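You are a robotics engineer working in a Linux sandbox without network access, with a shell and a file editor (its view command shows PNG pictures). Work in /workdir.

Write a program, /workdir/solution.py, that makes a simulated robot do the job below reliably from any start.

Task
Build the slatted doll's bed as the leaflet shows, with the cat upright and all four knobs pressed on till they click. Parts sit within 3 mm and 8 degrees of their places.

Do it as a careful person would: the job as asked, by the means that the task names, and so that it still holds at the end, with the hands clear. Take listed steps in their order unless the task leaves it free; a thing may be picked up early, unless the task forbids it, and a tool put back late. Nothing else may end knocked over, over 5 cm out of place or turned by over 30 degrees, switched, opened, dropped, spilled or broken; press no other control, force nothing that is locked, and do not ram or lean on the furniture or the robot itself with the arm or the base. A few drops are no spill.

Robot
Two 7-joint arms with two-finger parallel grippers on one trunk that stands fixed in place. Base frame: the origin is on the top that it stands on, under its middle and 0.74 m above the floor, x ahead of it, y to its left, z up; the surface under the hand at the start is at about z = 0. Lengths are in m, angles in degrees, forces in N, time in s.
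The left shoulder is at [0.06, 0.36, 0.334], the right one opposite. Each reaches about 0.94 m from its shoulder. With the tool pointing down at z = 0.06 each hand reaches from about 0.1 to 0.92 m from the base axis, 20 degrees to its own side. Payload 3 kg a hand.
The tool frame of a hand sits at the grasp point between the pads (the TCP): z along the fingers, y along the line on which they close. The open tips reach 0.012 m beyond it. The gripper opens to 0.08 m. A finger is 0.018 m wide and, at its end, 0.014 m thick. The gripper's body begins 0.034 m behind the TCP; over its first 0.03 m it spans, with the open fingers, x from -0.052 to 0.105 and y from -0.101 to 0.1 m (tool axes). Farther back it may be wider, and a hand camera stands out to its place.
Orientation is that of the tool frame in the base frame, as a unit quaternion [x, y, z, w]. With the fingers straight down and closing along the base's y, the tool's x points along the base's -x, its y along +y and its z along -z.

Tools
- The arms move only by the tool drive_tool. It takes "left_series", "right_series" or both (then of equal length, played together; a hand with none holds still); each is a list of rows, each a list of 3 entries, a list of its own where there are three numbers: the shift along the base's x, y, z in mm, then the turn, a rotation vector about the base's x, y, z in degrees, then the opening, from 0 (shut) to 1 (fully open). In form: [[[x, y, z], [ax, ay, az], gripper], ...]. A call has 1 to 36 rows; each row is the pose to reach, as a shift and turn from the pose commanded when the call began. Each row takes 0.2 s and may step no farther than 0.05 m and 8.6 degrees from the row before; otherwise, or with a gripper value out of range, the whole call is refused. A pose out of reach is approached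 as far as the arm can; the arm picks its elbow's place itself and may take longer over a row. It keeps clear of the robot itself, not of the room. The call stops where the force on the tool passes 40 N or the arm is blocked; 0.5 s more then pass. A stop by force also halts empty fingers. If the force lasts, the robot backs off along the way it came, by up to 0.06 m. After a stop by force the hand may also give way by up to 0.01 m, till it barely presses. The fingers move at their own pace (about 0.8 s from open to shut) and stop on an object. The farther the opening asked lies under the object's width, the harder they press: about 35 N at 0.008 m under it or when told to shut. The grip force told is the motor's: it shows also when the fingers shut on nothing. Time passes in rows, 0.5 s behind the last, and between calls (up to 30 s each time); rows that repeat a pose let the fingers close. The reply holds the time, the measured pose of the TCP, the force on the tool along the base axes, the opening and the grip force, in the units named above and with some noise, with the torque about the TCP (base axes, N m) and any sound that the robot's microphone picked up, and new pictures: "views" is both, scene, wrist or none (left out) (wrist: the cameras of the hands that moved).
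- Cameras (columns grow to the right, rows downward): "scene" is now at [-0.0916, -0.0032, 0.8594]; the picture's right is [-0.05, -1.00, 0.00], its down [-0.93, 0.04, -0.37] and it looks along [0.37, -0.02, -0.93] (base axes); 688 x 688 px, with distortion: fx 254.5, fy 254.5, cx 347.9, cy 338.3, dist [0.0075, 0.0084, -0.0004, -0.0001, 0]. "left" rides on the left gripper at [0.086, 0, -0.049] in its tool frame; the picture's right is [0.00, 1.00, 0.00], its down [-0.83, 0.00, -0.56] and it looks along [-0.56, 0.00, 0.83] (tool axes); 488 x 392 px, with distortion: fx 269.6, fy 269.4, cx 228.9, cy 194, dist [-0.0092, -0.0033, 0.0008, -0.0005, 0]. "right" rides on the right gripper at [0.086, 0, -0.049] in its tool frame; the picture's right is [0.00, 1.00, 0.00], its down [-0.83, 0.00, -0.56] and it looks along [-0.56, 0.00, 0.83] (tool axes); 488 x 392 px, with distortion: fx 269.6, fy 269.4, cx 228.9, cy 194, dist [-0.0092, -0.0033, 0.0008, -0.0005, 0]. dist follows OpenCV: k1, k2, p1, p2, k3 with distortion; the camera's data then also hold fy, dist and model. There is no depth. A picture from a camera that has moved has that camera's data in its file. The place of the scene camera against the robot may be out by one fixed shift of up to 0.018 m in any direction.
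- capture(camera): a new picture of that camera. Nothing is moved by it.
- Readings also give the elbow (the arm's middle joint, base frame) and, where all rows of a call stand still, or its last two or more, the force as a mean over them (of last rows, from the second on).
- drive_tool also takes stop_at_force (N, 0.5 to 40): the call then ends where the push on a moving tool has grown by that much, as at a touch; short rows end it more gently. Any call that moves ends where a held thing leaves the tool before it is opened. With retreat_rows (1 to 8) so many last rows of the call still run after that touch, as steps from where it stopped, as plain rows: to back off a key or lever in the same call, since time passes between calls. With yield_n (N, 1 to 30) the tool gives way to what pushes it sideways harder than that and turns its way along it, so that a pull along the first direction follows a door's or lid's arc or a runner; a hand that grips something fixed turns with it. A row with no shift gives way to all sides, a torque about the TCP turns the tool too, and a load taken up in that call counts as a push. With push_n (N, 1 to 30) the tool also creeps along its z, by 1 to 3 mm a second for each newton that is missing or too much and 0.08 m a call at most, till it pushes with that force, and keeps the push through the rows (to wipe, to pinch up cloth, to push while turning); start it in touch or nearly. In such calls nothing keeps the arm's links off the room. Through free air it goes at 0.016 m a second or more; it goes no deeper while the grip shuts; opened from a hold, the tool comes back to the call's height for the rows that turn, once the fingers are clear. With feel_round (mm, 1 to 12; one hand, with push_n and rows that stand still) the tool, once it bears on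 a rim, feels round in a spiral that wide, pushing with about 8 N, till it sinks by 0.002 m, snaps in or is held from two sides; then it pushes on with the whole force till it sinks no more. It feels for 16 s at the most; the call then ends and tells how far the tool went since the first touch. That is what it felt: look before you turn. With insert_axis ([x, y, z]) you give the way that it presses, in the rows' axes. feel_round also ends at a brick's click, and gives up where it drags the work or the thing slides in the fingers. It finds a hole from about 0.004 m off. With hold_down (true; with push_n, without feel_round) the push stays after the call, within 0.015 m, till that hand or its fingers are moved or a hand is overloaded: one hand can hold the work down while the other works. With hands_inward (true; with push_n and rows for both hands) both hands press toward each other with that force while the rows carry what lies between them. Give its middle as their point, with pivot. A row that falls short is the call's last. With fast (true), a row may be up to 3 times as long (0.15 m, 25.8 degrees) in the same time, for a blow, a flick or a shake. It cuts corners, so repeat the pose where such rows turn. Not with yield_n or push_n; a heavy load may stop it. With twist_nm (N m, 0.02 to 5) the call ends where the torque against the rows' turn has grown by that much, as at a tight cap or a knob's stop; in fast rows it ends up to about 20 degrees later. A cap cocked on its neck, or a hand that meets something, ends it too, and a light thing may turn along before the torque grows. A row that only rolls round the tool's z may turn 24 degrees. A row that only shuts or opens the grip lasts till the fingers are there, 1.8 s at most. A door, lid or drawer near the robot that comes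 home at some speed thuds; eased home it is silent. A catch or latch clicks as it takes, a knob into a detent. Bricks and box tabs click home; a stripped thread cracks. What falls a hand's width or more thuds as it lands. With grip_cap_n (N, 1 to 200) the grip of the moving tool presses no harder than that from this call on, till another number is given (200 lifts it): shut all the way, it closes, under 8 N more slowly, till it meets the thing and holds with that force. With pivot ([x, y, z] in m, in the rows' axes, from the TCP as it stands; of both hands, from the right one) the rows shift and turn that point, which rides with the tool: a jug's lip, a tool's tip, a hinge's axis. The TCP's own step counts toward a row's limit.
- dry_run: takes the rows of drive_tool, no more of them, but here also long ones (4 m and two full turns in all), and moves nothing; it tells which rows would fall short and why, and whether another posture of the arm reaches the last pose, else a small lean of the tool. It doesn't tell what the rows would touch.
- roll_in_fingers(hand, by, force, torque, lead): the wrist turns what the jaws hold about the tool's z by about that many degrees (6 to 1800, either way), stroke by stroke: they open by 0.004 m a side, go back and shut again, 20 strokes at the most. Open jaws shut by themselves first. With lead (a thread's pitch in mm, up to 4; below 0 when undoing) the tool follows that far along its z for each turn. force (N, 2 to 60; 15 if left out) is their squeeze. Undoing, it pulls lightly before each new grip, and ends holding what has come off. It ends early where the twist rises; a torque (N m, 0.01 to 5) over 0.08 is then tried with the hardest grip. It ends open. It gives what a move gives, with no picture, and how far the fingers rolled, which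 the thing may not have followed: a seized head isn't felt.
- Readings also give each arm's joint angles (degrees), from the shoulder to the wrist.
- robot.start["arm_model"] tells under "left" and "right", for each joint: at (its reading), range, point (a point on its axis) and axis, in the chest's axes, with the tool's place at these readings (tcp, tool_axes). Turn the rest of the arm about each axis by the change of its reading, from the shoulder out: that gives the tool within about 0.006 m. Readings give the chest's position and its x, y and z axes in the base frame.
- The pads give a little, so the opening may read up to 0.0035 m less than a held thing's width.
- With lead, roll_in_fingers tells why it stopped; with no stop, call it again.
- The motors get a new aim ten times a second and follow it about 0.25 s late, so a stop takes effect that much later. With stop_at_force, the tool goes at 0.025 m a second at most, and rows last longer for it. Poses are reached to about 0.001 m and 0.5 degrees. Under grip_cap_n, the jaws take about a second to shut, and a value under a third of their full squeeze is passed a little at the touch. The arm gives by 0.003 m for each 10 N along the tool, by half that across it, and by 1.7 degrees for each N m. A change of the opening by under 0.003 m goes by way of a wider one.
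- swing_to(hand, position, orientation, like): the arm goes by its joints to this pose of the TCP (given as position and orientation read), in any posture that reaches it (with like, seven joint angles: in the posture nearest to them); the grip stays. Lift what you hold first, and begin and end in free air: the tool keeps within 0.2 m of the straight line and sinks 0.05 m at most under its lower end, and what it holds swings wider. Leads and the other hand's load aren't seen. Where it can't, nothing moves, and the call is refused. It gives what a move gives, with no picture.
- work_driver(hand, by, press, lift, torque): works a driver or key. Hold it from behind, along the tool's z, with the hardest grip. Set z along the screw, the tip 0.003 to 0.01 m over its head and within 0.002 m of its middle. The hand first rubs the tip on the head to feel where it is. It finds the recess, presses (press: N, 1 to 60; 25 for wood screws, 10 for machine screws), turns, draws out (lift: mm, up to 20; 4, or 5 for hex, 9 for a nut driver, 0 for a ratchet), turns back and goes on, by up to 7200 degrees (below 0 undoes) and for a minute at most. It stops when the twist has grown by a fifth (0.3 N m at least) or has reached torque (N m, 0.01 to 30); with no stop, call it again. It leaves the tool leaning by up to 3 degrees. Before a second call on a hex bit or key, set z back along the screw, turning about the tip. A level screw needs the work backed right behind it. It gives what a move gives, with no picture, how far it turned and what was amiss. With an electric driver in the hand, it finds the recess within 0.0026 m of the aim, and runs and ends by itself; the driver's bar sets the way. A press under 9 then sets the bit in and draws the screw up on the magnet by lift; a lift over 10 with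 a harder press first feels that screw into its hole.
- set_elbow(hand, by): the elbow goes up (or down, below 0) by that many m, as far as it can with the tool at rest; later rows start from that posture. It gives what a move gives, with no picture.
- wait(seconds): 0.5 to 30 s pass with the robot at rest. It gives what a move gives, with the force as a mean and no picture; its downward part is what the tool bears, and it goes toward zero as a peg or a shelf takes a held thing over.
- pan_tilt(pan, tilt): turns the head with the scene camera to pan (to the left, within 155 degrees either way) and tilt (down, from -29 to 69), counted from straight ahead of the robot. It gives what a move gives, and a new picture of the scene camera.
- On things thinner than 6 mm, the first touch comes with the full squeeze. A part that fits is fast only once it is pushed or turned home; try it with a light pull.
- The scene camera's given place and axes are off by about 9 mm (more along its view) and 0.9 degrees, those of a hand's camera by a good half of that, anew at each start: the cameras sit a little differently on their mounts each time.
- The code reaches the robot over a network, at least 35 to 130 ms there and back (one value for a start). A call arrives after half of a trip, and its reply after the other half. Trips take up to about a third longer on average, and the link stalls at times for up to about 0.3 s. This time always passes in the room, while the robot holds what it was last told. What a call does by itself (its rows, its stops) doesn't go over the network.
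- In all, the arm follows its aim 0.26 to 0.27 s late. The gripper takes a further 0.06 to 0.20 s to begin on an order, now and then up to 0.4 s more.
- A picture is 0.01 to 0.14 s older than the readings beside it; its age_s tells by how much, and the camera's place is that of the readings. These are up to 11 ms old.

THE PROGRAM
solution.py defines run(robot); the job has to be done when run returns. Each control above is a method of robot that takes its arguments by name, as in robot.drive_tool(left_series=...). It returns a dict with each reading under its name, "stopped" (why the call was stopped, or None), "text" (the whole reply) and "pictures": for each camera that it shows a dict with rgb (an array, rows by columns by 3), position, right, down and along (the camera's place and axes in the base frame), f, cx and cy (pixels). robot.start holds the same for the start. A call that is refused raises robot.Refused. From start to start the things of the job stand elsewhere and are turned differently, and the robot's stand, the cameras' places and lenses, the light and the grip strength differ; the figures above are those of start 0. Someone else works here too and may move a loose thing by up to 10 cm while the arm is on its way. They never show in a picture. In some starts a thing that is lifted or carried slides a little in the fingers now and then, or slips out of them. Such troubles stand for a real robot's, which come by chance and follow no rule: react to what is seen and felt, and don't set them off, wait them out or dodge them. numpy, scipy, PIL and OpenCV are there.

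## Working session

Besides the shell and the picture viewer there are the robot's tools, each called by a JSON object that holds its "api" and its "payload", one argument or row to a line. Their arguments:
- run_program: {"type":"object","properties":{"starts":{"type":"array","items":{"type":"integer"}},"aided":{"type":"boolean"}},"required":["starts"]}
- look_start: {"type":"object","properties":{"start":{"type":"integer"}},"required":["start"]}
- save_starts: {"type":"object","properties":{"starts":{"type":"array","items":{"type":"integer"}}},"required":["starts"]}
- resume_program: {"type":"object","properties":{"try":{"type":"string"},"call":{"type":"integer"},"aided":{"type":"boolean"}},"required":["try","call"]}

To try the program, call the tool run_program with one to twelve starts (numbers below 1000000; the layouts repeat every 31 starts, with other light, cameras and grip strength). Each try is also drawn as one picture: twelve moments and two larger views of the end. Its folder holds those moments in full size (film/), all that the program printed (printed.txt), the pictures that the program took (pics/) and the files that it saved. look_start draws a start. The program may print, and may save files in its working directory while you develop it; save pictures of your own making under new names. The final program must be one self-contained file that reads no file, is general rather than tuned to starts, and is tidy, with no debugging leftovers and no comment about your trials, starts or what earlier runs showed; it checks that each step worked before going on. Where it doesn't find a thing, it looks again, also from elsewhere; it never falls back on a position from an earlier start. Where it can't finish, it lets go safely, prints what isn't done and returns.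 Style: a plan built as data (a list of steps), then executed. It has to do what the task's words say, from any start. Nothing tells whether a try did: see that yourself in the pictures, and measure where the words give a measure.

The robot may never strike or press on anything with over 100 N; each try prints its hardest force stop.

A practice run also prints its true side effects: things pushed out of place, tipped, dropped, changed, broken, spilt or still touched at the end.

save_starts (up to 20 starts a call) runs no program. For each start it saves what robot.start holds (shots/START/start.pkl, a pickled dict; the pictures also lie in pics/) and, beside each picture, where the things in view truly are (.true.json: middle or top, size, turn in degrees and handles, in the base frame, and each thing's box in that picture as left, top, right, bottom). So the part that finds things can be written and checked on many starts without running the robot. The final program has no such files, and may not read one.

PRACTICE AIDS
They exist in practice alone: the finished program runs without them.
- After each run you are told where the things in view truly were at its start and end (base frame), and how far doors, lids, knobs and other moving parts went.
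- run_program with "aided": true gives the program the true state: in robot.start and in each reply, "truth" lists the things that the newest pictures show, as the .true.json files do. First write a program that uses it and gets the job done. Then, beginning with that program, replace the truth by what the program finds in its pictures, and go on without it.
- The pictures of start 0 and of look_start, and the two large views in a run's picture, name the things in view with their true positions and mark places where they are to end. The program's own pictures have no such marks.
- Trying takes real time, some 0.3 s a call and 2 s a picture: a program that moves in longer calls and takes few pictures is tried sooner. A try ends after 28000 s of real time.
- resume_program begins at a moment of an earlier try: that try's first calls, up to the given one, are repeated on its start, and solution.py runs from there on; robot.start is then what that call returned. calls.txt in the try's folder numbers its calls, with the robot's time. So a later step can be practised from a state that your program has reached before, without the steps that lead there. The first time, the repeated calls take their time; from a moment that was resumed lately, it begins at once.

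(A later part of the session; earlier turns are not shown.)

```bash
cd /workdir && cat src/g_rig.py src/k_grasp.py
```

```text
# ---------------------------------------------------------------- driving the robot

class Dropped(Trouble):
    """What a hand held has left it."""


class Unreached(Trouble):
    """An arm did not get to a pose."""


class Refusal(Unreached):
    """The robot would not carry out a call."""


class Rig:
    """The robot's calls, with the last readings and what each hand holds."""

    def __init__(self, robot):
        self.robot, self.reading = robot, robot.start
        self.jaws = {hand: min(self.width(hand), 0.08) for hand in HANDS}
        self.holding, self.sounds = dict.fromkeys(HANDS), []
        self.cameras = {hand: Camera() for hand in HANDS}

    def tool(self, hand):
        return pose(self.reading[f"{hand}_position"], Rotation.from_quat(self.reading[f"{hand}_orientation"]).as_matrix())

    def joints(self, hand):
        return np.array(self.reading[f"{hand}_joint angles"], float)

    def width(self, hand):
        return float(self.reading[f"{hand}_grip_width"])

    def force(self, hand):
        return np.array(self.reading[f"{hand}_ft_force"], float)

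    def boxes(self, hand):
        return arm_boxes(hand, self.joints(hand)) + hand_boxes(self.width(hand)).moved(self.tool(hand))

    def has_clicked(self):
        """Whether a knob has clicked home since the sounds were cleared, and no knob has popped off after that."""
        return [sound for sound in ["pop"] + self.sounds if sound != "thud"][-1] != "pop"

    def ask(self, name, **arguments):
        try:
            return getattr(self.robot, name)(**arguments)
        except self.robot.Refused as refusal:
            raise Refusal(f"{name} was refused: {refusal}") from None

    def call(self, name, **arguments):
        """Makes a call that moves the robot; tells why it was stopped, if it was."""
        self.reading = self.ask(name, **arguments)
        for line in self.reading["text"].splitlines():
            self.sounds += re.findall(r"snap|click|pop|thud", line) if line.startswith("heard") else []
        for hand, width in self.holding.items():
            if width is not None and self.width(hand) < width - max(0.003, 0.25 * width):
                self.holding[hand] = None
                raise Dropped(hand)
        return self.reading["stopped"]

    def view(self, hand):
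        body = MAST + PEDESTALS + self.boxes(OTHER[hand]) + finger_boxes(self.width(hand)).moved(self.tool(hand))
        return View(self.robot.capture(camera=hand)["pictures"][hand], self.cameras[hand], self.tool(hand), body)

    def swing_to(self, hand, tool, like):
        stopped = self.call("swing_to", hand=hand, position=tool[:3, 3].tolist(),
                            orientation=Rotation.from_matrix(tool[:3, :3]).as_quat().tolist(), like=like.tolist())
        if stopped or apart(self.tool(hand), tool)[0] > 0.006:
            raise Unreached(f"the {hand} arm did not get there ({stopped})")

    def swing(self, hand, joints, tool=None):
        """Turns all joints evenly, in pieces short enough for the tool to go nearly straight. Close to the robot's
        body swings are refused: there it goes on by rows, in which the arm picks its own posture, and gives False."""
        rows = np.linspace(self.joints(hand), joints, 17)
        tools = link_poses(hand, rows)[:, 6]
        tools[-1] = tools[-1] if tool is None else tool
        for end in (16, 8, 4, 2):
            points = tools[:end + 1, :3, 3]
            bow = np.linalg.norm(points - np.linspace(points[0], points[-1], end + 1), axis=1).max()
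            if bow < 0.12 and points[:, 2].min() > min(points[0, 2], points[-1, 2]) - 0.03:
                try:
                    self.swing_to(hand, tools[end], rows[end])
                    return end == 16 or self.swing(hand, joints, tool)
                except Refusal:
                    if np.abs(rows[end] - rows[0]).max() < 40:
                        break
        if not any(self.lead(hand, tools[2:end + 1:2]) for end in (16, 8, 4)):
            raise Refusal(f"the {hand} arm can't go that way")
        return False

    def lead(self, hand, tools, pace=0.025):
        """Leads the tool through poses by rows, if a dry run finds them all in reach. Tells whether it did."""
        way = [self.tool(hand)]
        for tool in tools:
            distance, angle = apart(way[-1], tool)
            count = int(max(distance / pace, angle / 6)) + 1
            way += [between(way[-1], tool, k / count) for k in range(1, count + 1)]
        shifts, turns = zip(*(difference(way[0], tool) for tool in way[1:] + way[-1:]))
        if len(way) > 36 or np.linalg.norm(turns, axis=1).max() > 170:
            return False
        if "fall short" in self.ask("dry_run", **self.series(hand, shifts, turns))["text"]:
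            return False
        note(" lead", end="")  #DEV
        stopped = self.rows(hand, shifts, turns)
        if apart(self.tool(hand), way[-1])[0] > 0.006:
            raise Unreached(f"the {hand} arm did not get there ({stopped})")
        return True

    def place_tool(self, hand, tool):
        """Goes to a pose close by: by a swing, which ends more exactly, or else by rows."""
        try:
            self.swing_to(hand, tool, self.joints(hand))
        except Refusal:
            if not self.lead(hand, [tool], 0.01):
                raise

    def series(self, hand, shifts, turns):
        return {f"{hand}_series": [[(np.asarray(step) / MM).tolist(), np.asarray(spin, float).tolist(), self.jaws[hand] / 0.08]
                                   for step, spin in zip(shifts, turns)]}

    def rows(self, hand, shifts, turns=None, **options):
        """Plays shifts (m) and turns (degrees) from the pose at hand; tells why they were stopped, if they were."""
        turns = np.zeros((len(shifts), 3)) if turns is None else turns
        return self.call("drive_tool", **self.series(hand, shifts, turns), **options)

    def slide(self, hand, offset, pace=0.012, **options):
        """Goes straight by an offset, at a pace in m per row."""
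        count = int(np.clip(np.ceil(np.linalg.norm(offset) / pace), 1, 35))
        return self.rows(hand, np.outer(np.minimum(np.arange(1, count + 2) / count, 1), offset), **options)

    def set_jaws(self, hand, opening):
        self.jaws[hand] = float(np.clip(opening, 0, 0.08))
        if opening > 0:
            self.holding[hand] = None
        self.rows(hand, np.zeros((1, 3)))


# ---------------------------------------------------------------- choosing grips

HOLDS = {LATH: ((0, 0), (0, 2)), SLAT: ((0, 0), (0, 1)), PANEL: ((0, 0), (0, 2)), TALL_POST: ((1, 0),),
         SHORT_POST: ((1, 0),), HEAD_RAIL: ((0, 0), (0, 2)), FOOT_RAIL: ((0, 0), (0, 2)), BALL: ((1, 0),), CAP: ((0, 0),)}
ROUND_CONTACT = {BALL: box((-13, -2, 19), (13, 2, 23)), CAP: box((-12, -2, 0), (12, 2, 14.2))}
STEEPEST_LEAN = 66.0
FINGER_GAPS = (0.008, 0.005, 0.003, 0.0017)
COST_LIMIT = 40.0


class Grips:
    """Ways to hold a part: the tool's poses in its axes, the widths between the pads, and how poor each hold is."""

    def __init__(self, tools, widths, costs):
        self.tools, self.widths, self.costs = np.reshape(tools, (-1, 4, 4)), np.atleast_1d(widths), np.atleast_1d(costs)

    def __add__(self, other):
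        return Grips(*(np.concatenate([getattr(self, name), getattr(other, name)]) for name in ("tools", "widths", "costs")))


def face_grips(kind, piece, axis):
    """The grips that close on one piece of a part along one of its axes."""
    contact = ROUND_CONTACT.get(kind, kind.shape.boxes[piece])
    middle, half, plane = contact.where[0, :3, 3], contact.half[0], [k for k in range(3) if k != axis]
    lines = []
    for k in range(3):
        step = np.clip(half[k] / 6, 0.0015, 0.008)
        count = int((half[k] + 0.006) / step) if k in plane else 0
        lines.append(np.arange(-count, count + 1) * step)
    spots = np.stack(np.meshgrid(*lines), -1).reshape(-1, 3)
    closing, first = np.eye(3)[axis], -np.eye(3)[plane[1]]
    tools, overlaps, offsets = [], [], []
    for spin in axes_about(axis, np.radians(np.arange(0, 360, 15))):
        axes = spin @ np.array([np.cross(closing, first), closing, first]).T
        pad = (PAD - PAD_MIDDLE) @ axes.T
        touch = np.clip((half[plane] - np.abs(spots[:, None, plane] + pad[:, plane])) / MM + 0.5, 0, 1).prod(2)
        tools += [pose(middle + spot - axes @ PAD_MIDDLE, axes) for spot in spots]
        overlaps.append(touch.sum(1))
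        offsets.append(np.linalg.norm(touch @ pad, axis=1) / np.maximum(touch.sum(1), 1))
    tools, overlap, offset = np.array(tools), np.concatenate(overlaps), np.concatenate(offsets)
    share = overlap / overlap.max()
    keep = share > 0.36
    keep[keep] = room_at(tools[keep], PALM, kind.shape.boxes, 0.004) > 0.002
    aside = np.linalg.norm((tools[:, :3, 3] + tools[:, :3, :3] @ PAD_MIDDLE)[:, :2], axis=1)
    costs = 5 * (1 - share) ** 2 + 40 * np.maximum(0, 0.52 - share) + (offset / 0.008) ** 2 + aside / 0.01 + 2.0 * (axis != 0)
    return Grips(tools[keep], np.full(keep.sum(), 2 * half[axis]), costs[keep])


@functools.cache
def grips_of(kind):
    faces = [face_grips(kind, piece, axis) for piece, axis in HOLDS[kind]]
    return sum(faces[1:], faces[0])


@functools.cache
def rough_grips_of(kind):
    """The same, and for bars the grips across two edges: good enough to carry a part to a better place."""
    grips, shape = grips_of(kind), kind.shape
    if kind.alike == ROUND or kind is PANEL:
        return grips
    faces = face_grips(kind, *HOLDS[kind][0])
    pads = faces.tools[:, :3, 3] + faces.tools[:, :3, :3] @ PAD_MIDDLE - shape.middle
    centred = np.linalg.norm(np.delete(pads, shape.long_axis, 1), axis=1) < 0.004
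    for cant in (-45, -28, 28, 45):
        tools = shape.rolled(cant) @ faces.tools[centred]
        grips += Grips(tools, np.ptp(shape.corners @ tools[:, :3, 1].T, axis=0) - 0.001, faces.costs[centred] + 4)
    return grips


def press_grips(part):
    """Poses, in a lying part's axes, at which the shut fingertips bear on its top."""
    body = part.boxes[part.boxes.half.prod(1).argmax()]
    top = np.append(body.where[0, :2, 3], apply(part.at, part.kind.shape.corners)[:, 2].max())
    tools, costs = [], []
    for yaw, lean, roll in itertools.product(range(0, 360, 15), (0, 15, -15, 30, -30, 45), (0, 12, -12, 24, -24)):
        axes = turn("z", yaw) @ turn("y", lean) @ turn("x", roll) @ DOWN
        tips = apply(axes, CORNERS * [0.009, 0.0145, 0] + [0, 0, 0.012])
        tools.append(inverse(part.at) @ shift(*top - tips[tips[:, 2] < tips[:, 2].min() + 1e-4].mean(0)) @ axes)
        costs.append(2.0 * (lean != 0) + 2.0 * (roll != 0))
    return Grips(tools, np.zeros(len(tools)), costs)


def is_banned(tool, banned):
    return any(distance < 0.05 and angle < 8 for distance, angle in (apart(tool, other) for other in banned))


class Stance:
    """How an arm meets a part at a pose: the tool's pose, the grip, the part's width and how much wider it is
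    for being canted, the jaws' opening, and the posture above."""

    def __init__(self, hand, at, tool, grip, width, excess, opening, above, rise):
        self.hand, self.at, self.tool, self.grip, self.width = hand, at, tool, grip, width
        self.excess, self.opening, self.above, self.rise = excess, opening, above, rise


class Site:
    """A pose at which one arm is to take up or set down a part, and what each grip costs there.

    The costs start as low guesses, one for each grip, each turn that leaves the part alike and each cant: an angle
    by which the closing pads roll a lying part about its length. They are made exact as they come into question.
    """

    def __init__(self, arm, kind, at, grips, least_rise, ease, banned=(), cants=(0,)):
        self.arm, self.kind, self.grips, self.least_rise, self.ease = arm, kind, grips, least_rise, ease
        rolls = np.array([kind.shape.rolled(cant) for cant in cants] * kind.alike)
        self.turns = np.repeat(at @ kind.likenesses, len(cants), 0)
        self.tools = self.turns @ rolls @ grips.tools[:, None]
        cants = np.radians(np.abs(np.tile(cants, kind.alike)))
        self.excess = grips.widths[:, None] * (0.8 * np.sin(cants) + np.cos(cants) - 1)
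        self.top = apply(at, kind.shape.corners)[:, 2].max()
        self.costs = np.full(self.tools.shape[:2], np.inf)
        self.openings, self.stances = np.zeros(self.costs.shape), {}
        lean = np.degrees(np.arccos(np.clip(-self.tools[..., 2, 2], -1, 1)))
        slope = np.abs(self.tools[..., 2, :3])
        lowest = self.tools[..., 2, 3] - slope @ [0.009, 0.02, 0.012] - slope[..., 1] * grips.widths[:, None] / 2
        usable = (lean < STEEPEST_LEAN) & (slope[..., 1] < 0.6) & (lowest > 0.0012)
        usable &= from_shoulder(arm.hand, self.tools) > LEAST_REACH
        extra = ((lean / 25) ** 2 + 12 * slope[..., 1] + (cants / 0.17) ** 2
                 + np.maximum(0, CROWDED - from_shoulder(OTHER[arm.hand], self.tools)) / 0.015)
        self.family = np.full(self.costs.shape, -1)
        keys = np.concatenate([self.tools[usable][:, :3, 1:3].reshape(-1, 6) * 20, self.tools[usable][:, :3, 3] / 0.06
                               - apply(at, kind.shape.middle) / 0.06], 1)
        self.family[usable] = np.unique(keys.round().astype(int), axis=0, return_inverse=True)[1].ravel()
        self.efforts = np.full(self.family.max() + 1, np.inf)
        for k in range(len(self.efforts)):
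            members = self.family == k
            tool = self.tools[members][(grips.costs[:, None] + 0 * lean)[members].argmin()]
            if not is_banned(tool, banned):
                self.efforts[k] = strain(postures(arm.hand, tool, 6.0)).min(initial=np.inf)
                self.costs[members] = self.efforts[k] + extra[members]

    def rises(self, tools):
        return np.maximum(self.least_rise, self.top + 0.03 - tools[..., 2, 3])

    def check_room(self, cells):
        """Finds the widest opening that is free on the way down, for several grips at once."""
        tools, widths = self.tools[cells], self.grips.widths[cells[0]] + self.excess[cells]
        sweep = np.repeat(tools[:, None], 4, 1)
        sweep[..., 2, 3] += self.rises(tools)[:, None] * [0, 0.2, 0.55, 1]
        around = self.arm.things[self.arm.things.where[:, 2, 3] > -0.1] + self.arm.foreign + PEDESTALS + BULGES
        free = np.minimum(room_at(sweep, PALM + WRIST.grown(0.005), self.arm.things, 0.013) - 0.002,
                          room_at(sweep, PALM + WRIST, self.arm.body, 0.013) - BODY_MARGIN + 0.004)
        best = np.full(len(tools), -1.0)
        for gap, width in itertools.product(FINGER_GAPS, np.unique(widths)):
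            some = (widths == width) & (free > 0) & (best < min(gap, self.ease)) & (width + 2 * gap <= 0.08)
            if some.any():
                room = room_at(sweep[some], finger_boxes(width + 2 * gap), around, 0.013)
                least = np.minimum(np.minimum(room, gap), free[some])
                better = np.nonzero(some)[0][least > best[some]]
                self.openings[cells[0][better], cells[1][better]] = width + 2 * gap
                best[some] = np.maximum(best[some], least)
        self.costs[cells] += np.where(best > 0.2 * self.ease, 4 * np.maximum(0, 1 - best / self.ease) ** 2, np.inf)

    def check_arm(self, cell):
        """Finds the arm's postures for one grip. Their strain counts for the grips that are much the same, too."""
        tool, rise, family = self.tools[cell], float(self.rises(self.tools[cell])), self.family[cell]
        joints = self.arm.posture(tool, limit=22.0)[0]
        column = None if joints is None else self.arm.column(tool, joints, (0, 0, rise))
        more = np.inf if column is None else max(0, strain(np.array(column)).max() - self.efforts[family])
        self.costs[self.family == family] += more
        self.efforts[family] += more
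        if column is not None:
            self.stances[cell] = Stance(self.arm.hand, self.turns[cell[1]], tool, self.grips.tools[cell[0]],
                                        self.grips.widths[cell[0]], self.excess[cell], self.openings[cell], column[-1], rise)


def best_stances(sites, limit=30.0, extra=0.0):
    """The cost of the best grip that serves at all these sites, and its stance at each; or no stances."""
    grips = sites[0].grips
    while True:
        totals = grips.costs + extra + sum(site.costs.min(1) for site in sites)
        order = np.argsort(totals)[:min(40, (totals < limit).sum())]
        if not len(order):
            return np.inf, None
        cells = [(int(order[0]), int(site.costs[order[0]].argmin())) for site in sites]
        rough = next((site for site, cell in zip(sites, cells) if not site.openings[cell]), None)
        unsure = next(((site, cell) for site, cell in zip(sites, cells) if cell not in site.stances), None)
        if rough:
            turns = rough.costs[order].argmin(1)
            new = rough.openings[order, turns] == 0
            rough.check_room((order[new], turns[new]))
        elif unsure:
            unsure[0].check_arm(unsure[1])
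        else:
            return float(totals[order[0]]), [site.stances[cell] for site, cell in zip(sites, cells)]
```

```bash
cd /workdir && cat src/l_eyes.py src/m_route.py
```

```text
# ---------------------------------------------------------------- moving about and looking

SURVEY = {"left": ((0.37, 0.1, 0, 15), (0.37, 0.4, 0, 15), (0.37, 0.7, 0, 15),
                   (0.28, 0.85, 180, 22), (0.28, 0.55, 180, 22), (0.28, 0.25, 180, 22)),
          "right": ((0.37, -0.5, 0, 15), (0.37, -0.2, 0, 15),
                    (0.28, -0.05, 180, 22), (0.28, -0.35, 180, 22), (0.28, -0.62, 180, 22))}


class Mover:
    """Takes the arms about among what is known, one at a time, and looks at things."""

    def __init__(self, robot):
        self.rig, self.bench = Rig(robot), Bench()
        self.held, self.random = self.bench.held, np.random.default_rng(0)

    def load(self, hand):
        return self.held[hand].boxes if self.held[hand] else Boxes()

    def arm(self, hand):
        other = OTHER[hand]
        return Arm(hand, self.bench.obstacles(), self.rig.boxes(other) + self.load(other).moved(self.rig.tool(other)),
                   self.rig.width(hand), self.load(hand))

    def lone_arm(self, hand):
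        """The arm as it will stand once the other is parked."""
        return Arm(hand, self.bench.obstacles(), parked_boxes(OTHER[hand]), self.rig.width(hand), self.load(hand))

    def is_parked(self, hand):
        return np.abs(self.rig.joints(hand) - PARKED).max() < 8

    def travel(self, hand, joints, tool=None):
        """Goes to a posture on a free way; where the robot refuses one way, or gets no nearer on it, on another."""
        rig, setbacks = self.rig, 0
        tool = tool_pose(hand, joints) if tool is None else tool

        def way_left():
            distance, angle = apart(rig.tool(hand), tool)
            return max(distance, 0.003 * angle)

        least = way_left()
        while setbacks < 5:
            way = self.arm(hand).way(rig.joints(hand), joints, self.random, setbacks % 2)
            if way is None:
                break
            with contextlib.suppress(Refusal):
                if all(rig.swing(hand, posture) for posture in way[:-1]):
                    rig.swing(hand, joints, tool)
            if way_left() < 0.006:
                return
            note(" short%.0f" % (way_left() / MM), end="")  #DEV
            setbacks += way_left() > least - 0.01
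            least = min(least, way_left())
        raise Unreached(f"there is no free way for the {hand} arm")

    def park(self, hand):
        if not self.is_parked(hand):
            self.travel(hand, PARKED)

    def look(self, hand, target, distance, azimuths, lean=15.0):
        """A picture of a point from about such a place, or from the next best that the arm gets to; or None."""
        arm, options = self.lone_arm(hand), []
        for azimuth, turned, leaned, farther in itertools.product(
                np.atleast_1d(azimuths), (0, 25, -25, 50, -50), (0, 12, -12, 25, -25), (0, 0.05, 0.11)):
            tool = camera_pose(target, distance + farther, azimuth + turned, lean + leaned)
            options.append((abs(turned) / 15 + abs(leaned) / 10 + farther / 0.03, tool))
        costs, tools = (np.array(values) for values in zip(*options))
        free = (np.minimum(*arm.hand_room(tools)) > 0.018) & (from_shoulder(OTHER[hand], tools) > CROWDED)
        blockers = arm.foreign + PEDESTALS + self.bench.known()[gaps(self.bench.known(), Boxes(shift(*target), (0, 0, 0))) > 0.004]
        ranked = []
        for cost, tool in sorted(zip(costs[free], tools[free]), key=lambda item: item[0]):
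            if len(ranked) >= 4 and cost > sorted(item[0] for item in ranked)[1]:
                break
            joints, effort = arm.posture(tool, limit=7.0)
            if joints is not None and not hidden(np.array([target]), (tool @ MOUNT)[:3, 3], blockers)[0]:
                ranked.append((cost + effort + np.abs(joints - self.rig.joints(hand)).max() / 90, joints))
        for _, joints in sorted(ranked, key=lambda item: item[0])[:4]:
            with contextlib.suppress(Unreached):
                self.park(OTHER[hand])
                self.travel(hand, joints)
                view = self.rig.view(hand)
                view.body += self.load(hand).moved(view.tool)
                return view
            note(" nolook", end="")  #DEV
        return None

    def look_round(self, hand, target, distance, azimuths, lean):
        """Pictures of a point from these sides: by this hand, or by the other where it can't get there."""
        views = {azimuth: self.look(hand, target, distance, azimuth, lean) for azimuth in azimuths}
        views = [view or self.look(OTHER[hand], target, distance, azimuth, lean) for azimuth, view in views.items()]
        return [view for view in views if view]

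    def look_over(self):
        """Pictures of the whole table."""
        views = [self.look(hand, (x, y, 0), 0.42 / np.cos(np.radians(lean)), azimuth, lean)
                 for hand in HANDS for x, y, azimuth, lean in SURVEY[hand]]
        return [view for view in views if view]

    def survey(self):
        """Looks the whole table over, calibrates both cameras on the frame, and takes stock of the parts."""
        rig, bench = self.rig, self.bench
        for hand in HANDS:
            rig.slide(hand, (0, 0, max(0.001, 0.37 - rig.tool(hand)[2, 3])), 0.04)
        views = self.look_over()
        found = find(views, FRAME, Boxes(), least=0.2)
        if not found:
            raise Trouble("the frame is nowhere to be seen")
        frame = calibrate(views, found[0][1], Boxes())[0]
        middle = apply(frame, (0, 0, FRAME_TOP * MM))
        close = [self.look(hand, middle, distance, azimuth, lean) for hand in HANDS[::-1]
                 for azimuth, distance, lean in ((0, 0.25, 12), (90, 0.21, 28), (180, 0.25, 12), (270, 0.21, 28))]
        views += [view for view in close if view]
        frame = calibrate(views, frame, Boxes())[0]
        frame = max((track_frame(views[-6:], at, Boxes()) for at in (frame, frame @ turn("z", 180))),
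                    key=lambda found: found[1])[0]
        frame, agreement = calibrate(views, frame, Boxes())
        note("calibrated", round(agreement, 2), sum(view is not None for view in close), rig.reading["t"])  #DEV
        bench.frame = Thing(FRAME, frame)
        bench.take_stock(views)
        if not bench.is_complete():
            note("lacking", {k.name: bench.lacking(k) for k in KIT if bench.lacking(k)})  #DEV
            self.review(HANDS[0], bench.frame.middle)

    def inspect(self, hand, point, distance):
        """Looks at the surroundings of a point from all sides, and brings what is known of them up to date."""
        bench, target = self.bench, np.append(np.clip(point[:2], *WHOLE_TABLE), 0.025)
        aside, nearer = self.random.uniform(-25, 25), self.random.uniform(0.7, 0.9)
        views = (self.look_round(hand, target, distance, (180, 0), 15.0)
                 + self.look_round(hand, target, nearer * distance, np.add(aside, (-45, 45, 135, -135)), 35.0))
        region = np.clip(target[:2] + np.array([[-0.75], [0.75]]) * distance, *WHOLE_TABLE)
        bench.update(views, region)
        for step in PLAN:
            bench.find_seated(views, step)
        for kind in KIT if views else ():
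            bench.find_fallen(views, kind, region)
        bench.sort_clutter()

    def review(self, hand, point):
        """Inspects a place. While parts are lacking it looks again: over the whole table, then closely where parts
        were missed, at the frame and the holder, and at what it took for clutter."""
        bench = self.bench
        self.inspect(hand, point, 0.32)
        if not bench.is_complete():
            note("  whole table")  #DEV
            views = self.look_over()
            bench.update(views, WHOLE_TABLE)
            for kind in KIT:
                bench.find_loose(views, kind)
            bench.sort_clutter()
        patches = sorted(bench.clutter.where[:, :3, 3], key=lambda patch: np.linalg.norm(patch - point))[:3]
        for spot in [thing.middle for thing in bench.missed[-2:] + [bench.frame, bench.holder] if thing] + patches:
            if not bench.is_complete():
                self.inspect(hand, spot, 0.26)


# ---------------------------------------------------------------- which part goes where next, and by which hand

HOVER = 0.014
AT_REST, IN_SEAT = 0.004, 0.0015
HARD = 25.0
CANTS = (0, -4, 4, -8, 8)
DRAGS = {FRAME: (0.03, 0.06, 0.1, 0.15), HOLDER: (0.02, 0.03, 0.041)}
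PART_DRAGS = (0.012, 0.025, 0.05, 0.08, 0.12, 0.17)
HOLDER_LEEWAY = 0.042


class Move:
    """A part's way in one hand: from a stance at it to a stance at a seat, or at a resting place on the table.
    Without a target it is only taken up, and where it goes is planned afterwards. At a meeting it changes hands."""

    def __init__(self, cost, part, source, target=None, seat=None, place=None, meeting=None):
        self.cost, self.part, self.source, self.target, self.seat, self.place = cost, part, source, target, seat, place
        self.meeting = meeting


class Drag:
    """A thing's slide over the table: by a grip on a part that is stuck in it, or with the fingertips on its top."""

    def __init__(self, cost, thing, offset, handle, stance):
        self.cost, self.thing, self.offset, self.handle, self.stance = cost, thing, offset, handle, stance


def cost_of(move):
    return move.cost if move else COST_LIMIT + 20


def relay_cost(part):
    """What it counts against a way that the part is put down on it. Thin parts hardly stand on their own."""
    return 25.0 if part.kind in (PANEL, SLAT) else 5.0


class Router:
    """Plans moves on the bench as it is at one moment, each for one arm while the other is parked."""

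    def __init__(self, bench, banned):
        self.bench, self.banned, self.sites = bench, banned, {}

    def after(self, steps, *kept):
        """The router for the bench as it will be once these steps are done, but for some parts kept loose."""
        bench, kinds = copy.copy(self.bench), [step.kind for step in steps]
        bench.built = bench.built + [Thing(step.kind, seat) for step in steps for seat in self.bench.open_seats(step)]
        bench.loose = [part for part in bench.loose if part.kind not in kinds or part in kept]
        return Router(bench, self.banned)

    def site(self, key, hand, kind, at, rise, ease, left_out, grips, cants=(0,)):
        if (key, hand, grips) not in self.sites:
            arm = Arm(hand, self.bench.obstacles(*left_out), parked_boxes(OTHER[hand]))
            self.sites[key, hand, grips] = Site(arm, kind, at, grips or grips_of(kind), rise, ease, self.banned[hand], cants)
        return self.sites[key, hand, grips]

    def at_rest(self, hand, part, *left_out, grips=None):
        can_roll = (part in self.bench.loose and grips is None and part.kind.alike < ROUND and part.kind is not PANEL
                    and abs(part.at[2, part.kind.shape.long_axis]) < 0.9)
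        site = self.site(part, hand, part.kind, part.at, 0.04, AT_REST, (part,) + left_out, grips, CANTS if can_roll else (0,))
        if grips is None and part in self.bench.loose and self.bench.is_covered(part):
            site.costs[:] = np.inf
        return site

    def at_seat(self, hand, step, seat, grips=None):
        there = [part for part in self.bench.built if part.at is seat]
        return self.site(id(seat), hand, step.kind, self.bench.frame.at @ seat, step.joint.depth + HOVER, IN_SEAT, there, grips)

    def at_built(self, hand, part):
        return self.site(part, hand, part.kind, self.bench.frame.at @ part.at, 0.04, IN_SEAT, [part], None)

    def hold_on(self, part):
        """The best stance for a grip on a part that is built in, or None."""
        found = [best_stances([self.at_built(hand, part)], COST_LIMIT) for hand in HANDS]
        stances = min(found, key=lambda item: item[0])[1]
        return stances and stances[0]

    def can_take(self, part):
        return any(best_stances([self.at_rest(hand, part)], COST_LIMIT / 2)[1] for hand in HANDS)

    def straight(self, step, part, seats, *left_out):
        """The cheapest move that takes a part straight to one of these seats, or None."""
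        best = None
        for hand, seat in itertools.product(HANDS, seats):
            cost, stances = best_stances([self.at_rest(hand, part, *left_out), self.at_seat(hand, step, seat)],
                                         min(COST_LIMIT, cost_of(best)))
            best = Move(cost, part, *stances, seat) if stances else best
        return best

    def resting_places(self, part, most=10):
        """For each way a part can rest, poses on the table that have much room round them and lie well for both
        arms. The best come first."""
        kind, places = part.kind, []
        grid = np.array([shift(x, y) for x in np.arange(0.14, 0.58, 0.025) for y in np.arange(-0.6, 0.75, 0.025)])
        around = self.bench.obstacles(part) + MAST + PEDESTALS
        tall = around[around.where[:, 2, 3] + around.half[:, 2] > 0.035].grown(0.025)
        for number, rest in enumerate(kind.rests):
            centred, found, kept = shift(*-apply(rest, kind.shape.middle)[:2]) @ rest, [], []
            for yaw in range(0, 360 // kind.alike if abs(rest[2, 2]) > 0.9 else 360, 45):
                poses = grid @ turn("z", yaw) @ centred
                room = room_at(poses, kind.shape.boxes, around + tall, 0.05)
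                costs = np.linalg.norm(grid[:, :2, 3] - [0.36, 0], axis=1) - 10 * room + 0.25 * number
                found += list(zip(costs[room > 0.015], poses[room > 0.015]))
            for cost, at in sorted(found, key=lambda item: item[0]):
                if all(distance > 0.1 or angle > 30 for distance, angle in (apart(at, other) for _, other in kept)):
                    kept.append((cost, at))
                    if len(kept) == most:
                        break
            places += kept
        return [Thing(kind, at) for _, at in sorted(places, key=lambda item: item[0])]

    def relay(self, step, part, later):
        """The cheapest move of a part to a resting place from which, by that later router, it gets to a seat."""
        hands = [hand for hand in HANDS if best_stances([self.at_rest(hand, part)], COST_LIMIT)[1]]
        moves = []
        for place in self.resting_places(part) if hands else ():
            for hand in hands:
                cost, stances = best_stances([self.at_rest(hand, part), self.at_rest(hand, place, part)], COST_LIMIT)
                onward = stances and later.straight(step, place, self.bench.open_seats(step), part)
                moves += [Move(cost + onward.cost, part, *stances, place=place)] if onward else []
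            if len(moves) >= 4:
                break
        return min(moves, key=cost_of, default=None)

    def handover(self, step, part):
        """The cheapest move of a part to a seat by way of the other hand, which turns it the right way up; or None."""
        kind, pairs, best = part.kind, [], None
        for hand in HANDS:
            sources = varied(self.at_rest(hand, part))
            for seat in self.bench.open_seats(step) if sources else ():
                targets = varied(self.at_seat(OTHER[hand], step, seat))
                pairs += [(8 + 0.6 * a + 1.4 * b, source, target, seat) for a, source in sources for b, target in targets]
        tries = ((*pair, inverse(pair[1].grip) @ alike @ pair[2].grip) for pair in sorted(pairs, key=lambda pair: pair[0])
                 for alike in kind.likenesses[::max(1, kind.alike // 4)])
        fitting = (item for item in tries if can_meet(item[1], item[2], item[4]))
        for cost, source, target, seat, relative in itertools.islice(fitting, 10):
            if cost < cost_of(best):
                effort, stances = meeting(self.bench.obstacles(part), self.banned, kind, source, target, relative)
                if cost + effort / 4 < cost_of(best):
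                    best = Move(cost + effort / 4, part, source, target, seat, meeting=stances)
        return best

    def pluck(self, part):
        """The cheapest move that gets a part up from where it is at all, or None."""
        found = [best_stances([self.at_rest(hand, part, grips=rough_grips_of(part.kind))], COST_LIMIT) for hand in HANDS]
        extra = COST_LIMIT * self.bench.is_covered(part)
        return min((Move(cost + extra, part, *stances) for cost, stances in found if stances), key=cost_of, default=None)

    def prospect(self, step, part):
        """What it would cost to get a part into one of a step's seats, straight or by way of the table."""
        seats = self.bench.open_seats(step)
        taking, seating = (min(best_stances([site], COST_LIMIT)[0] for site in sites) for sites in (
            [self.at_rest(hand, part) for hand in HANDS], [self.at_seat(hand, step, seat) for hand in HANDS for seat in seats]))
        if taking + seating > COST_LIMIT:
            return np.inf
        return min(cost_of(self.straight(step, part, seats)), taking + seating + 5 + relay_cost(part))

    def handles(self, thing):
        """What a thing can be dragged by, as (cost, part, stance), the cheapest first."""
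        bench, found = self.bench, []
        for hand in HANDS:
            if thing is bench.frame:
                sites = [(part, self.at_built(hand, part)) for part in bench.built if part.kind is LATH]
            elif thing is bench.holder:
                sites = [(part, self.at_rest(hand, part)) for part in bench.loose if part.in_holder]
            else:
                is_low = apply(thing.at, thing.kind.shape.corners)[:, 2].max() < 0.04 and thing.kind is not BALL
                sites = [(thing, self.at_rest(hand, thing, grips=press_grips(thing)))] if is_low else []
            for part, site in sites:
                cost, stances = best_stances([site], COST_LIMIT / 2)
                found += [(cost + 3 * (part.kind in (SLAT, PANEL)), part, stances[0])] if stances else []
        return sorted(found, key=lambda item: item[0])

    def drags(self, thing):
        """The drags of a thing, the shortest first, on which it and the arm keep clear of all else."""
        bench, handles = self.bench, self.handles(thing)
        riders = bench.riders(thing)
        others, load = bench.obstacles(*riders), bench.known(*(other for other in bench.things() if other not in riders))
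        around = others + MAST + PEDESTALS + BULGES
        least = min(gaps(load, around).min() - 0.001, 0.004)
        for distance, angle in itertools.product(DRAGS.get(thing.kind, PART_DRAGS) if handles else (), range(0, 360, 20)):
            offset = apply(turn("z", angle), (distance, 0, 0))
            way = np.array([shift(*offset * share) for share in np.linspace(0, 1, int(distance / 0.01) + 2)])
            is_too_far = thing.kind is HOLDER and np.linalg.norm(thing.middle + offset - bench.holder_home) > HOLDER_LEEWAY
            if is_too_far or gaps(load.moved(way), around).min() < least:
                continue
            options = []
            for cost, handle, stance in handles:
                arm = Arm(stance.hand, others, parked_boxes(OTHER[stance.hand]), stance.opening)
                things, body = arm.hand_room(way @ stance.tool)
                joints = arm.posture(stance.tool, stance.above, 40.0)[0]
                if (things.min() > min(things[0] - 0.001, 0.004) and body.min() > min(body[0] - 0.001, BODY_MARGIN)
                        and joints is not None and arm.column(stance.tool, joints, offset)):
                    lever = stance.tool[:3, 3] - thing.middle
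                    cost += abs(np.cross(lever, unit(offset))[2]) / 0.01 + 2 * abs(stance.tool[:3, 0] @ unit(offset))
                    options.append(Drag(cost, thing, offset, handle, stance))
            if options:
                yield min(options, key=cost_of)

    def best_drag(self, steps, part, thing):
        """The drag of a thing that best opens a part's way into a seat of the last of the steps."""
        now, best = self.after(steps[:-1], part).prospect(steps[-1], part), None
        for drag in self.drags(thing):
            bench = self.bench.slid(drag.thing, drag.offset)
            there = bench.loose[self.bench.loose.index(part)]
            then = Router(bench, self.banned).after(steps[:-1], there).prospect(steps[-1], there)
            drag.cost = then + drag.cost / 4 + 30 * np.linalg.norm(drag.offset)
            best = drag if then < now - 5 and drag.cost < cost_of(best) else best
            if cost_of(best) < 12:
                break
        return best

    def rescue(self, steps):
        """A move or a drag for the sake of a part for a later one of these steps, which would be shut in by then."""
        bench = self.bench
        for number, step in list(enumerate(steps))[1:]:
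            for part in (part for part in bench.parts(step.kind) if not part.is_free):
                later, move = self.after(steps[:number]), None
                if part.kind is PANEL and part.in_holder:
                    if later.prospect(step, part) > COST_LIMIT / 2:
                        move = self.best_drag(steps[:number + 1], part, bench.holder)
                elif gaps(part.boxes, bench.frame.boxes, 0.2).min() < 0.13 and not later.can_take(part):
                    move = self.relay(step, part, later)
                    if not move:
                        continue
                if move:
                    return move
                part.is_free = True
        return None

    def way_out(self, step, move):
        """For a step whose next move is hard, or that has none: a drag that opens a better one, or else a part
        taken up anyhow to be put in a better place."""
        bench, parts = self.bench, self.bench.parts(step.kind)
        if not any(best_stances([self.at_seat(hand, step, seat)], COST_LIMIT / 2)[1]
                   for hand in HANDS for seat in bench.open_seats(step)):
            easiest = min(parts, key=lambda part: cost_of(self.pluck(part)))
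            return min(move, self.best_drag([step], easiest, bench.frame), key=cost_of)
        move = move or min(map(self.pluck, parts), key=cost_of)
        for part in parts:
            things = [bench.holder, bench.frame] if part.in_holder else [part, bench.holder, bench.frame]
            for thing in filter(None, things):
                if cost_of(move) > COST_LIMIT / 2 and gaps(thing.boxes, part.boxes, 0.2).min() < 0.15:
                    move = min(move, self.best_drag([step], part, thing), key=cost_of)
        return move

    def next_move(self, step):
        """The next move for a step. Parts and seats that would be harder to get at later on come first."""
        parts, seats, full = self.bench.parts(step.kind), self.bench.open_seats(step), self.after([step])
        moves = [move for move in (self.straight(step, part, seats) for part in parts) if move]
        if len(seats) == len(parts) == 2 and moves:
            pairs = [(self.straight(step, parts[i], [seats[j]]), full.straight(step, parts[1 - i], [seats[1 - j]]))
                     for i in (0, 1) for j in (0, 1)]
            moves = [min((pair for pair in pairs if pair[0]), key=lambda pair: 1.1 * pair[0].cost + cost_of(pair[1]))[0]]
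        elif len(seats) > 1 and moves:
            part = min(moves, key=lambda move: 1.2 * move.cost - cost_of(full.straight(step, move.part, seats))).part
            moves = [move for move in (self.straight(step, part, [seat]) for seat in seats) if move]
            moves = [min(moves, key=lambda move: move.cost - 0.8 * min(
                [COST_LIMIT] + [best_stances([full.at_seat(hand, step, move.seat)])[0] for hand in HANDS]))]
        if not moves or moves[0].cost > COST_LIMIT / 2:
            for part in [move.part for move in moves] or parts:
                move = self.relay(step, part, self)
                moves += [Move(move.cost + relay_cost(part), part, move.source, move.target, place=move.place)] if move else []
        if min(map(cost_of, moves), default=np.inf) > COST_LIMIT / 2:
            moves += [self.handover(step, part) for part in parts if part.at[2, 2] < 0.9]
        move = min(moves, key=cost_of, default=None)
        return move if cost_of(move) < HARD else self.way_out(step, move)

    def onward(self, hand, held, width, step):
        """The move for a part that is in the hand: to a seat of this step, if there is one, or else back into the
        holder or to the table."""
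        grips, moves = Grips(inverse(held.at), width, 0.0), []
        for seat in self.bench.open_seats(step) if step else ():
            cost, stances = best_stances([self.at_seat(hand, step, seat, grips)], COST_LIMIT)
            moves += [Move(cost, held, None, stances[0], seat)] if stances else []
        if not moves and held.origin.in_holder and (held.kind is PANEL or not held.is_askew):
            cost, stances = best_stances([self.at_rest(hand, held.origin, grips=grips)], COST_LIMIT)
            moves += [Move(cost, held, None, stances[0], place=held.origin)] if stances else []
        for place in () if moves else self.resting_places(held):
            rolls = [place.at @ held.kind.shape.rolled(cant) for cant in (0, -28, 28, -45, 45)]
            at = min(rolls, key=lambda at: np.abs((at @ held.kind.likenesses @ grips.tools[0])[:, 2, 1]).min().round(1))
            is_shaky = held.kind in (PANEL, SLAT) and at[2, 2] > 0.9
            for fall in (0, 0.005, 0.012):
                release = Thing(held.kind, shift(z=fall - rest_height(held.kind, at)) @ at)
                cost, stances = best_stances([self.at_rest(hand, release, grips=grips)], COST_LIMIT)
                if stances:
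                    moves.append(Move(cost + len(moves) / 2 + fall / MM + 5 * is_shaky, held, None, stances[0], place=place))
                    break
        return min(moves, key=cost_of, default=None)
```

```bash
cd /workdir && cat tmp/p2.py tmp/p6.py tmp/r6.py tmp/g3.py tmp/g1.py tmp/dev_log.py tmp/r1.py
```

```text
from v5 import *
import time
exec(open('/workdir/src/z_plan.py').read())
def swung(view,kind,at):
    """(score, angle)"""
    out=[]
    for a in range(-80,81,4):
        t=shift(*PAD_MIDDLE)@turn('y',a)@shift(*-PAD_MIDDLE)@at
        out.append((search([view],kind.shape,view.tool@t,Boxes(),0.0015,step=0.00075,plane=view.tool@shift(*PAD_MIDDLE)@turn('x',90),doubt=20)[1],a))
    return out
def carries(run,s,kinds):
    d,C=session(run,s); V=getviews((run,s),C); out=[]; cur=None
    L=load(run,s)
    for v in V:
        h=v.name; held=v.r[h+'_finger_force']>10 and v.r[h+'_grip_width']>0.004
        first=held and L[v.call-1][0]=='drive_tool' and (L[v.call-2][2].get(h+'_finger_force',99)<5 or L[v.call-3][2].get(h+'_finger_force',99)<5)
        if first:
            cur=None
            for name,at in d['loose']:
                k=[k for k in KIT if k.name==name][0]
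                if k in kinds and gaps(Boxes(v.tool@shift(*PAD_MIDDLE),(0,0,0)),k.shape.boxes.moved(at)).min()<0.005:
                    a=inverse(v.tool)@at
                    a=inverse(v.tool)@follow_freely([v],k,at,Boxes(),IN_HAND_SPREAD,1.0)[0]
                    cur=[k,a,[v]]; out.append(cur)
        elif held and cur and cur[2][0].name==h: cur[2].append(v)
        elif not held and cur and cur[2][0].name==h: cur=None
    return out
if __name__=='__main__':
  for r in sys.argv[1:]:
    run,s=map(int,r.split('/'))
    for k,a,vs in carries(run,s,(LATH,)):
        line=f'{r} {k.name} t{vs[0].r["t"]:.0f} off{apply(a,k.shape.middle)[0]*1e3:4.0f} '
        for v in vs[:2]:
            o=swung(v,k,a); b=max(o); z=[x for x in o if x[1]==0][0]
            line+=f'| at0 {z[0]:.2f} best {b[0]:.2f} {b[1]:3d} '
        print(line,flush=True)
from v5 import *
import time
exec(open('/workdir/src/z_plan.py').read())
K={k.name:k for k in KIT}
def benchat(run,s,t=None):
    fs=sorted(glob.glob(rundir(run,s)+'/bench*.pkl')); f=[f for f in fs if t is None or int(f[-8:-4])<=t][-1]
    d=pickle.load(open(f,'rb')); B=Bench(); B.frame=Thing(FRAME,d['frame']); B.holder=Thing(HOLDER,d['holder']); B.holder_home=d['home']
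    B.leaflets=[Thing(LEAFLET,a) for a in d['leaflets']]; B.loose=[Thing(K[n],a,h) for n,a,h in d['loose']]; B.clutter=Boxes(*d['clutter']); B.foreign=Boxes(*d['foreign'])
    seats=[x for st in PLAN for x in st.seats]
    B.built=[Thing(K[n],[x for x in seats if np.allclose(x,a)][0]) for n,a in d['built']]
    return B,PLAN[d['step']]
np.set_printoptions(precision=3,suppress=True,linewidth=200)
if __name__=='__main__':
  d,C=session(37,15823); getviews((37,15823),C,lambda i,n:i<60)
  B,step=benchat(37,15823,560)
  for t0,t1 in ((404,424),(572,591),(598,621),(716,736),(748,773)):
    V=views_between(37,15823,C,t0,t1)
    for p in B.loose:
      if p.in_holder:
        t=time.time(); a,s1=p.followed(V,B.known(p),.004); b,s2=follow_leaning(V,p.kind,p.at,B.known(p))
        print(t0,len(V),p.kind.name,p.middle,'%.2f %.2f'%(s1,s2),np.degrees(b[2,:2]).round(1),((b-p.at)[:3,3]*1e3).round(1),round(time.time()-t,1))


np.set_printoptions(suppress=True, linewidth=200)
def dump(b):
    import pickle
    B = b.bench
    pickle.dump(dict(frame=B.frame.at, holder=B.holder and B.holder.at, leaflets=[l.at for l in B.leaflets], loose=[(p.kind.name, p.at) for p in B.loose], clutter=((B.clutter+B.foreign).where, (B.clutter+B.foreign).half), cams={h: (c.mount_error, c.tints) for h, c in b.rig.cameras.items()}), open('stock.pkl', 'wb'))

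import os, pickle
_S = int(os.getcwd().split('start')[-1].split('/')[0])
_SETS = [(LATH, HEAD_RAIL, CAP), (TALL_POST, PANEL, BALL), (SLAT, FOOT_RAIL, CAP), (LATH, SHORT_POST, BALL), (SLAT, PANEL, CAP), (LATH, FOOT_RAIL, BALL),
         (TALL_POST, HEAD_RAIL, CAP), (SLAT, SHORT_POST, BALL), (LATH, PANEL, CAP), (SLAT, HEAD_RAIL, BALL), (TALL_POST, FOOT_RAIL, CAP), (LATH, SLAT, SHORT_POST)]
_KINDS = _SETS[(_S // 31) % 12]
_go = Builder.go_above
_rnd = dict(r=np.random.default_rng(_S), done=set(), seen={}, n=0)
def _go_above(self, stance):
    hand, r = stance.hand, _rnd['r']
    held = self.held[hand]
    if held and held.kind in _KINDS and held.kind not in _rnd['done']:
        n = _rnd['seen'][held.kind] = _rnd['seen'].get(held.kind, 0) + 1
        if r.uniform() < 1 / max(1, KIT[held.kind] + 1 - n):
            _rnd['done'].add(held.kind)
            self.park(OTHER[hand])
            way = [self.rig.joints(hand)] + self.arm(hand).way(self.rig.joints(hand), stance.above, self.random)
            P = link_poses(hand, np.array(way))[:, 6, :3, 3]
            d = np.append(0, np.linalg.norm(np.diff(P, axis=0), axis=1).cumsum()); u = r.uniform(0.02, 0.95) * d[-1]
            k = np.searchsorted(d, u)
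            for q in way[1:k]: self.rig.swing(hand, q)
            self.rig.swing(hand, way[k - 1] + (u - d[k - 1]) / (d[k] - d[k - 1]) * (way[k] - way[k - 1]))
            self.rig.set_jaws(hand, 0.06)
            note(" LETGO", end="")
            raise Dropped(hand)
    _go(self, stance)
Builder.go_above = _go_above
_choose = Builder.choose
def _choose_saving(self, steps):
    B = self.bench
    if _rnd['done']:
        _rnd['n'] += 1
        pickle.dump(dict(t=self.rig.reading['t'], step=len(PLAN) - len(steps), frame=B.frame.at, holder=B.holder and B.holder.at, home=B.holder_home, leaflets=[l.at for l in B.leaflets], loose=[(p.kind.name, p.at, p.in_holder) for p in B.loose], built=[(p.kind.name, p.at) for p in B.built], clutter=(B.clutter.where, B.clutter.half), foreign=(B.foreign.where, B.foreign.half)), open('bench%04d.pkl' % self.rig.reading['t'], 'wb'))
    return _choose(self, steps)
Builder.choose = _choose_saving
from g1 import *
import os
def ways(B,m):
    st=m.source; h=st.hand; rnd=np.random.default_rng(0); out=''
    A=Arm(h,B.obstacles(),parked_boxes(OTHER[h]),st.opening)
    if A.way(PARKED,st.above,rnd) is None: out+='[NFW0]'
    A=Arm(h,B.obstacles(m.part),parked_boxes(OTHER[h]),st.width,m.part.kind.shape.boxes.moved(inverse(st.grip)))
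    if A.way(st.above,m.target.above,rnd) is None: out+='[NFW1]'
    return out
def flip(st): return '!' if abs(st.above[4])>105 else ''
for s in map(int,sys.argv[1:]):
    B=bench(s); ban={h:[] for h in HANDS}; t=time.time(); line=''
    for k,step in enumerate(PLAN):
        line+=' |'; n=0
        while B.open_seats(step):
            os.environ.get("V") and print(line[-60:],round(time.time()-t),flush=True)
            R=Router(B,ban); m=R.rescue(PLAN[k:]); tag='S:' if m else ''
            m=m or R.next_move(step); n+=1
            if isinstance(m,Drag) and n<=12:
                line+=' %sDRAG[%s %s by %s %s lean%d c%.0f]'%(tag,m.thing.kind.name,(m.offset[:2]*1e3).round(),m.handle.kind.name,m.stance.hand[0],lean(m.stance),m.cost); B=B.slid(m.thing,m.offset); continue
            if m and m.target is None:
                B.loose.remove(m.part); st=m.source; held=Thing(m.part.kind,inverse(st.grip)); held.origin=m.part; tag='PLUCK(w%.0f)'%(st.width*1e3)
                m2=Router(B,ban).onward(st.hand,held,st.width,None); B.loose.append(m.part)
                m=m2 and Move(m.cost+m2.cost,m.part,st,m2.target,place=m2.place)
            if m is None or n>12:
                ps=B.parts(step.kind); seats=B.open_seats(step)
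                line+=' X(%s pick%d seat%d)'%(ps and ps[0].middle[:2].round(2).tolist(),any(R.can_take(p) for p in ps),any(best_stances([R.at_seat(h,step,x)])[1] is not None for h in HANDS for x in seats))
                if ps: B.loose.remove(ps[0])
                B.built.append(Thing(step.kind,seats[0])); continue
            w=ways(B,m)
            if w: st=m.source if 'NFW0' in w else m.target; ban[st.hand].append(st.tool); line+=' '+w+st.hand[0]+'%.0f'%m.cost; continue
            B.loose.remove(m.part)
            if m.seat is None: B.loose.append(m.place); tag=(tag or 'R:')+m.part.kind.name[:4]+':'
            else: B.built.append(Thing(step.kind,m.seat))
            l=(lean(m.source),lean(m.target))
            line+=' %s%s%.0f'%(tag,m.source.hand[0],m.cost)+('/%d,%d'%l if max(l)>31 else '')+('c' if abs(m.source.tool[2,1])>.04 else '')+flip(m.source)+flip(m.target)+w
    print(s,line,'t',round(time.time()-t),flush=True)
import sys,glob,pickle,time
exec(''.join(open(f).read() for f in sorted(glob.glob('/workdir/src/[a-z]_*.py'))))
np.set_printoptions(precision=1,suppress=True,linewidth=170)
K={k.name:k for k in KIT}
def bench(s):
    d=pickle.load(open(f'/workdir/tmp/stock/{s}.pkl','rb')); B=Bench(); B.foreign=Boxes(); B.frame=Thing(FRAME,d['frame']); B.holder=Thing(HOLDER,d['holder'])
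    B.leaflets=[Thing(LEAFLET,a) for a in d['leaflets']]; B.loose=[Thing(K[n],a) for n,a in d['loose']]; B.clutter=Boxes(*d['clutter']); B.holder_home=B.holder.middle
    for p in B.loose: p.in_holder=p.kind in SOCKETS
    return B
def lean(st): return round(np.degrees(np.arccos(np.clip(-st.tool[2,2],-1,1))))
def router(s): return Router(bench(s),{h:[] for h in HANDS})


# ---- dev logging
import pickle as _pickle, time as _time
class _Log:
    def __init__(self, robot):
        self._r = robot; self.start = robot.start; self.Refused = robot.Refused
        self._f = open('log.pkl', 'wb'); self._n = 0
        _pickle.dump(('start', {}, robot.start), self._f); self._f.flush()
    def __getattr__(self, name):
        fn = getattr(self._r, name)
        def call(**kw):
            try:
                out = fn(**kw)
            except self.Refused as e:
                _pickle.dump((name, kw, {'refused': str(e)}), self._f); self._f.flush()
                raise
            self._n += 1
            _pickle.dump((name, kw, out), self._f); self._f.flush()
            return out
        return call
_run = run
def run(robot):
    return _run(_Log(robot))


np.set_printoptions(suppress=True, linewidth=200)
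def dump(b):
    import pickle
    B = b.bench
    pickle.dump(dict(frame=B.frame.at, holder=B.holder and B.holder.at, leaflets=[l.at for l in B.leaflets], loose=[(p.kind.name, p.at) for p in B.loose], clutter=((B.clutter+B.foreign).where, (B.clutter+B.foreign).half), cams={h: (c.mount_error, c.tints) for h, c in b.rig.cameras.items()}), open('stock.pkl', 'wb'))
```

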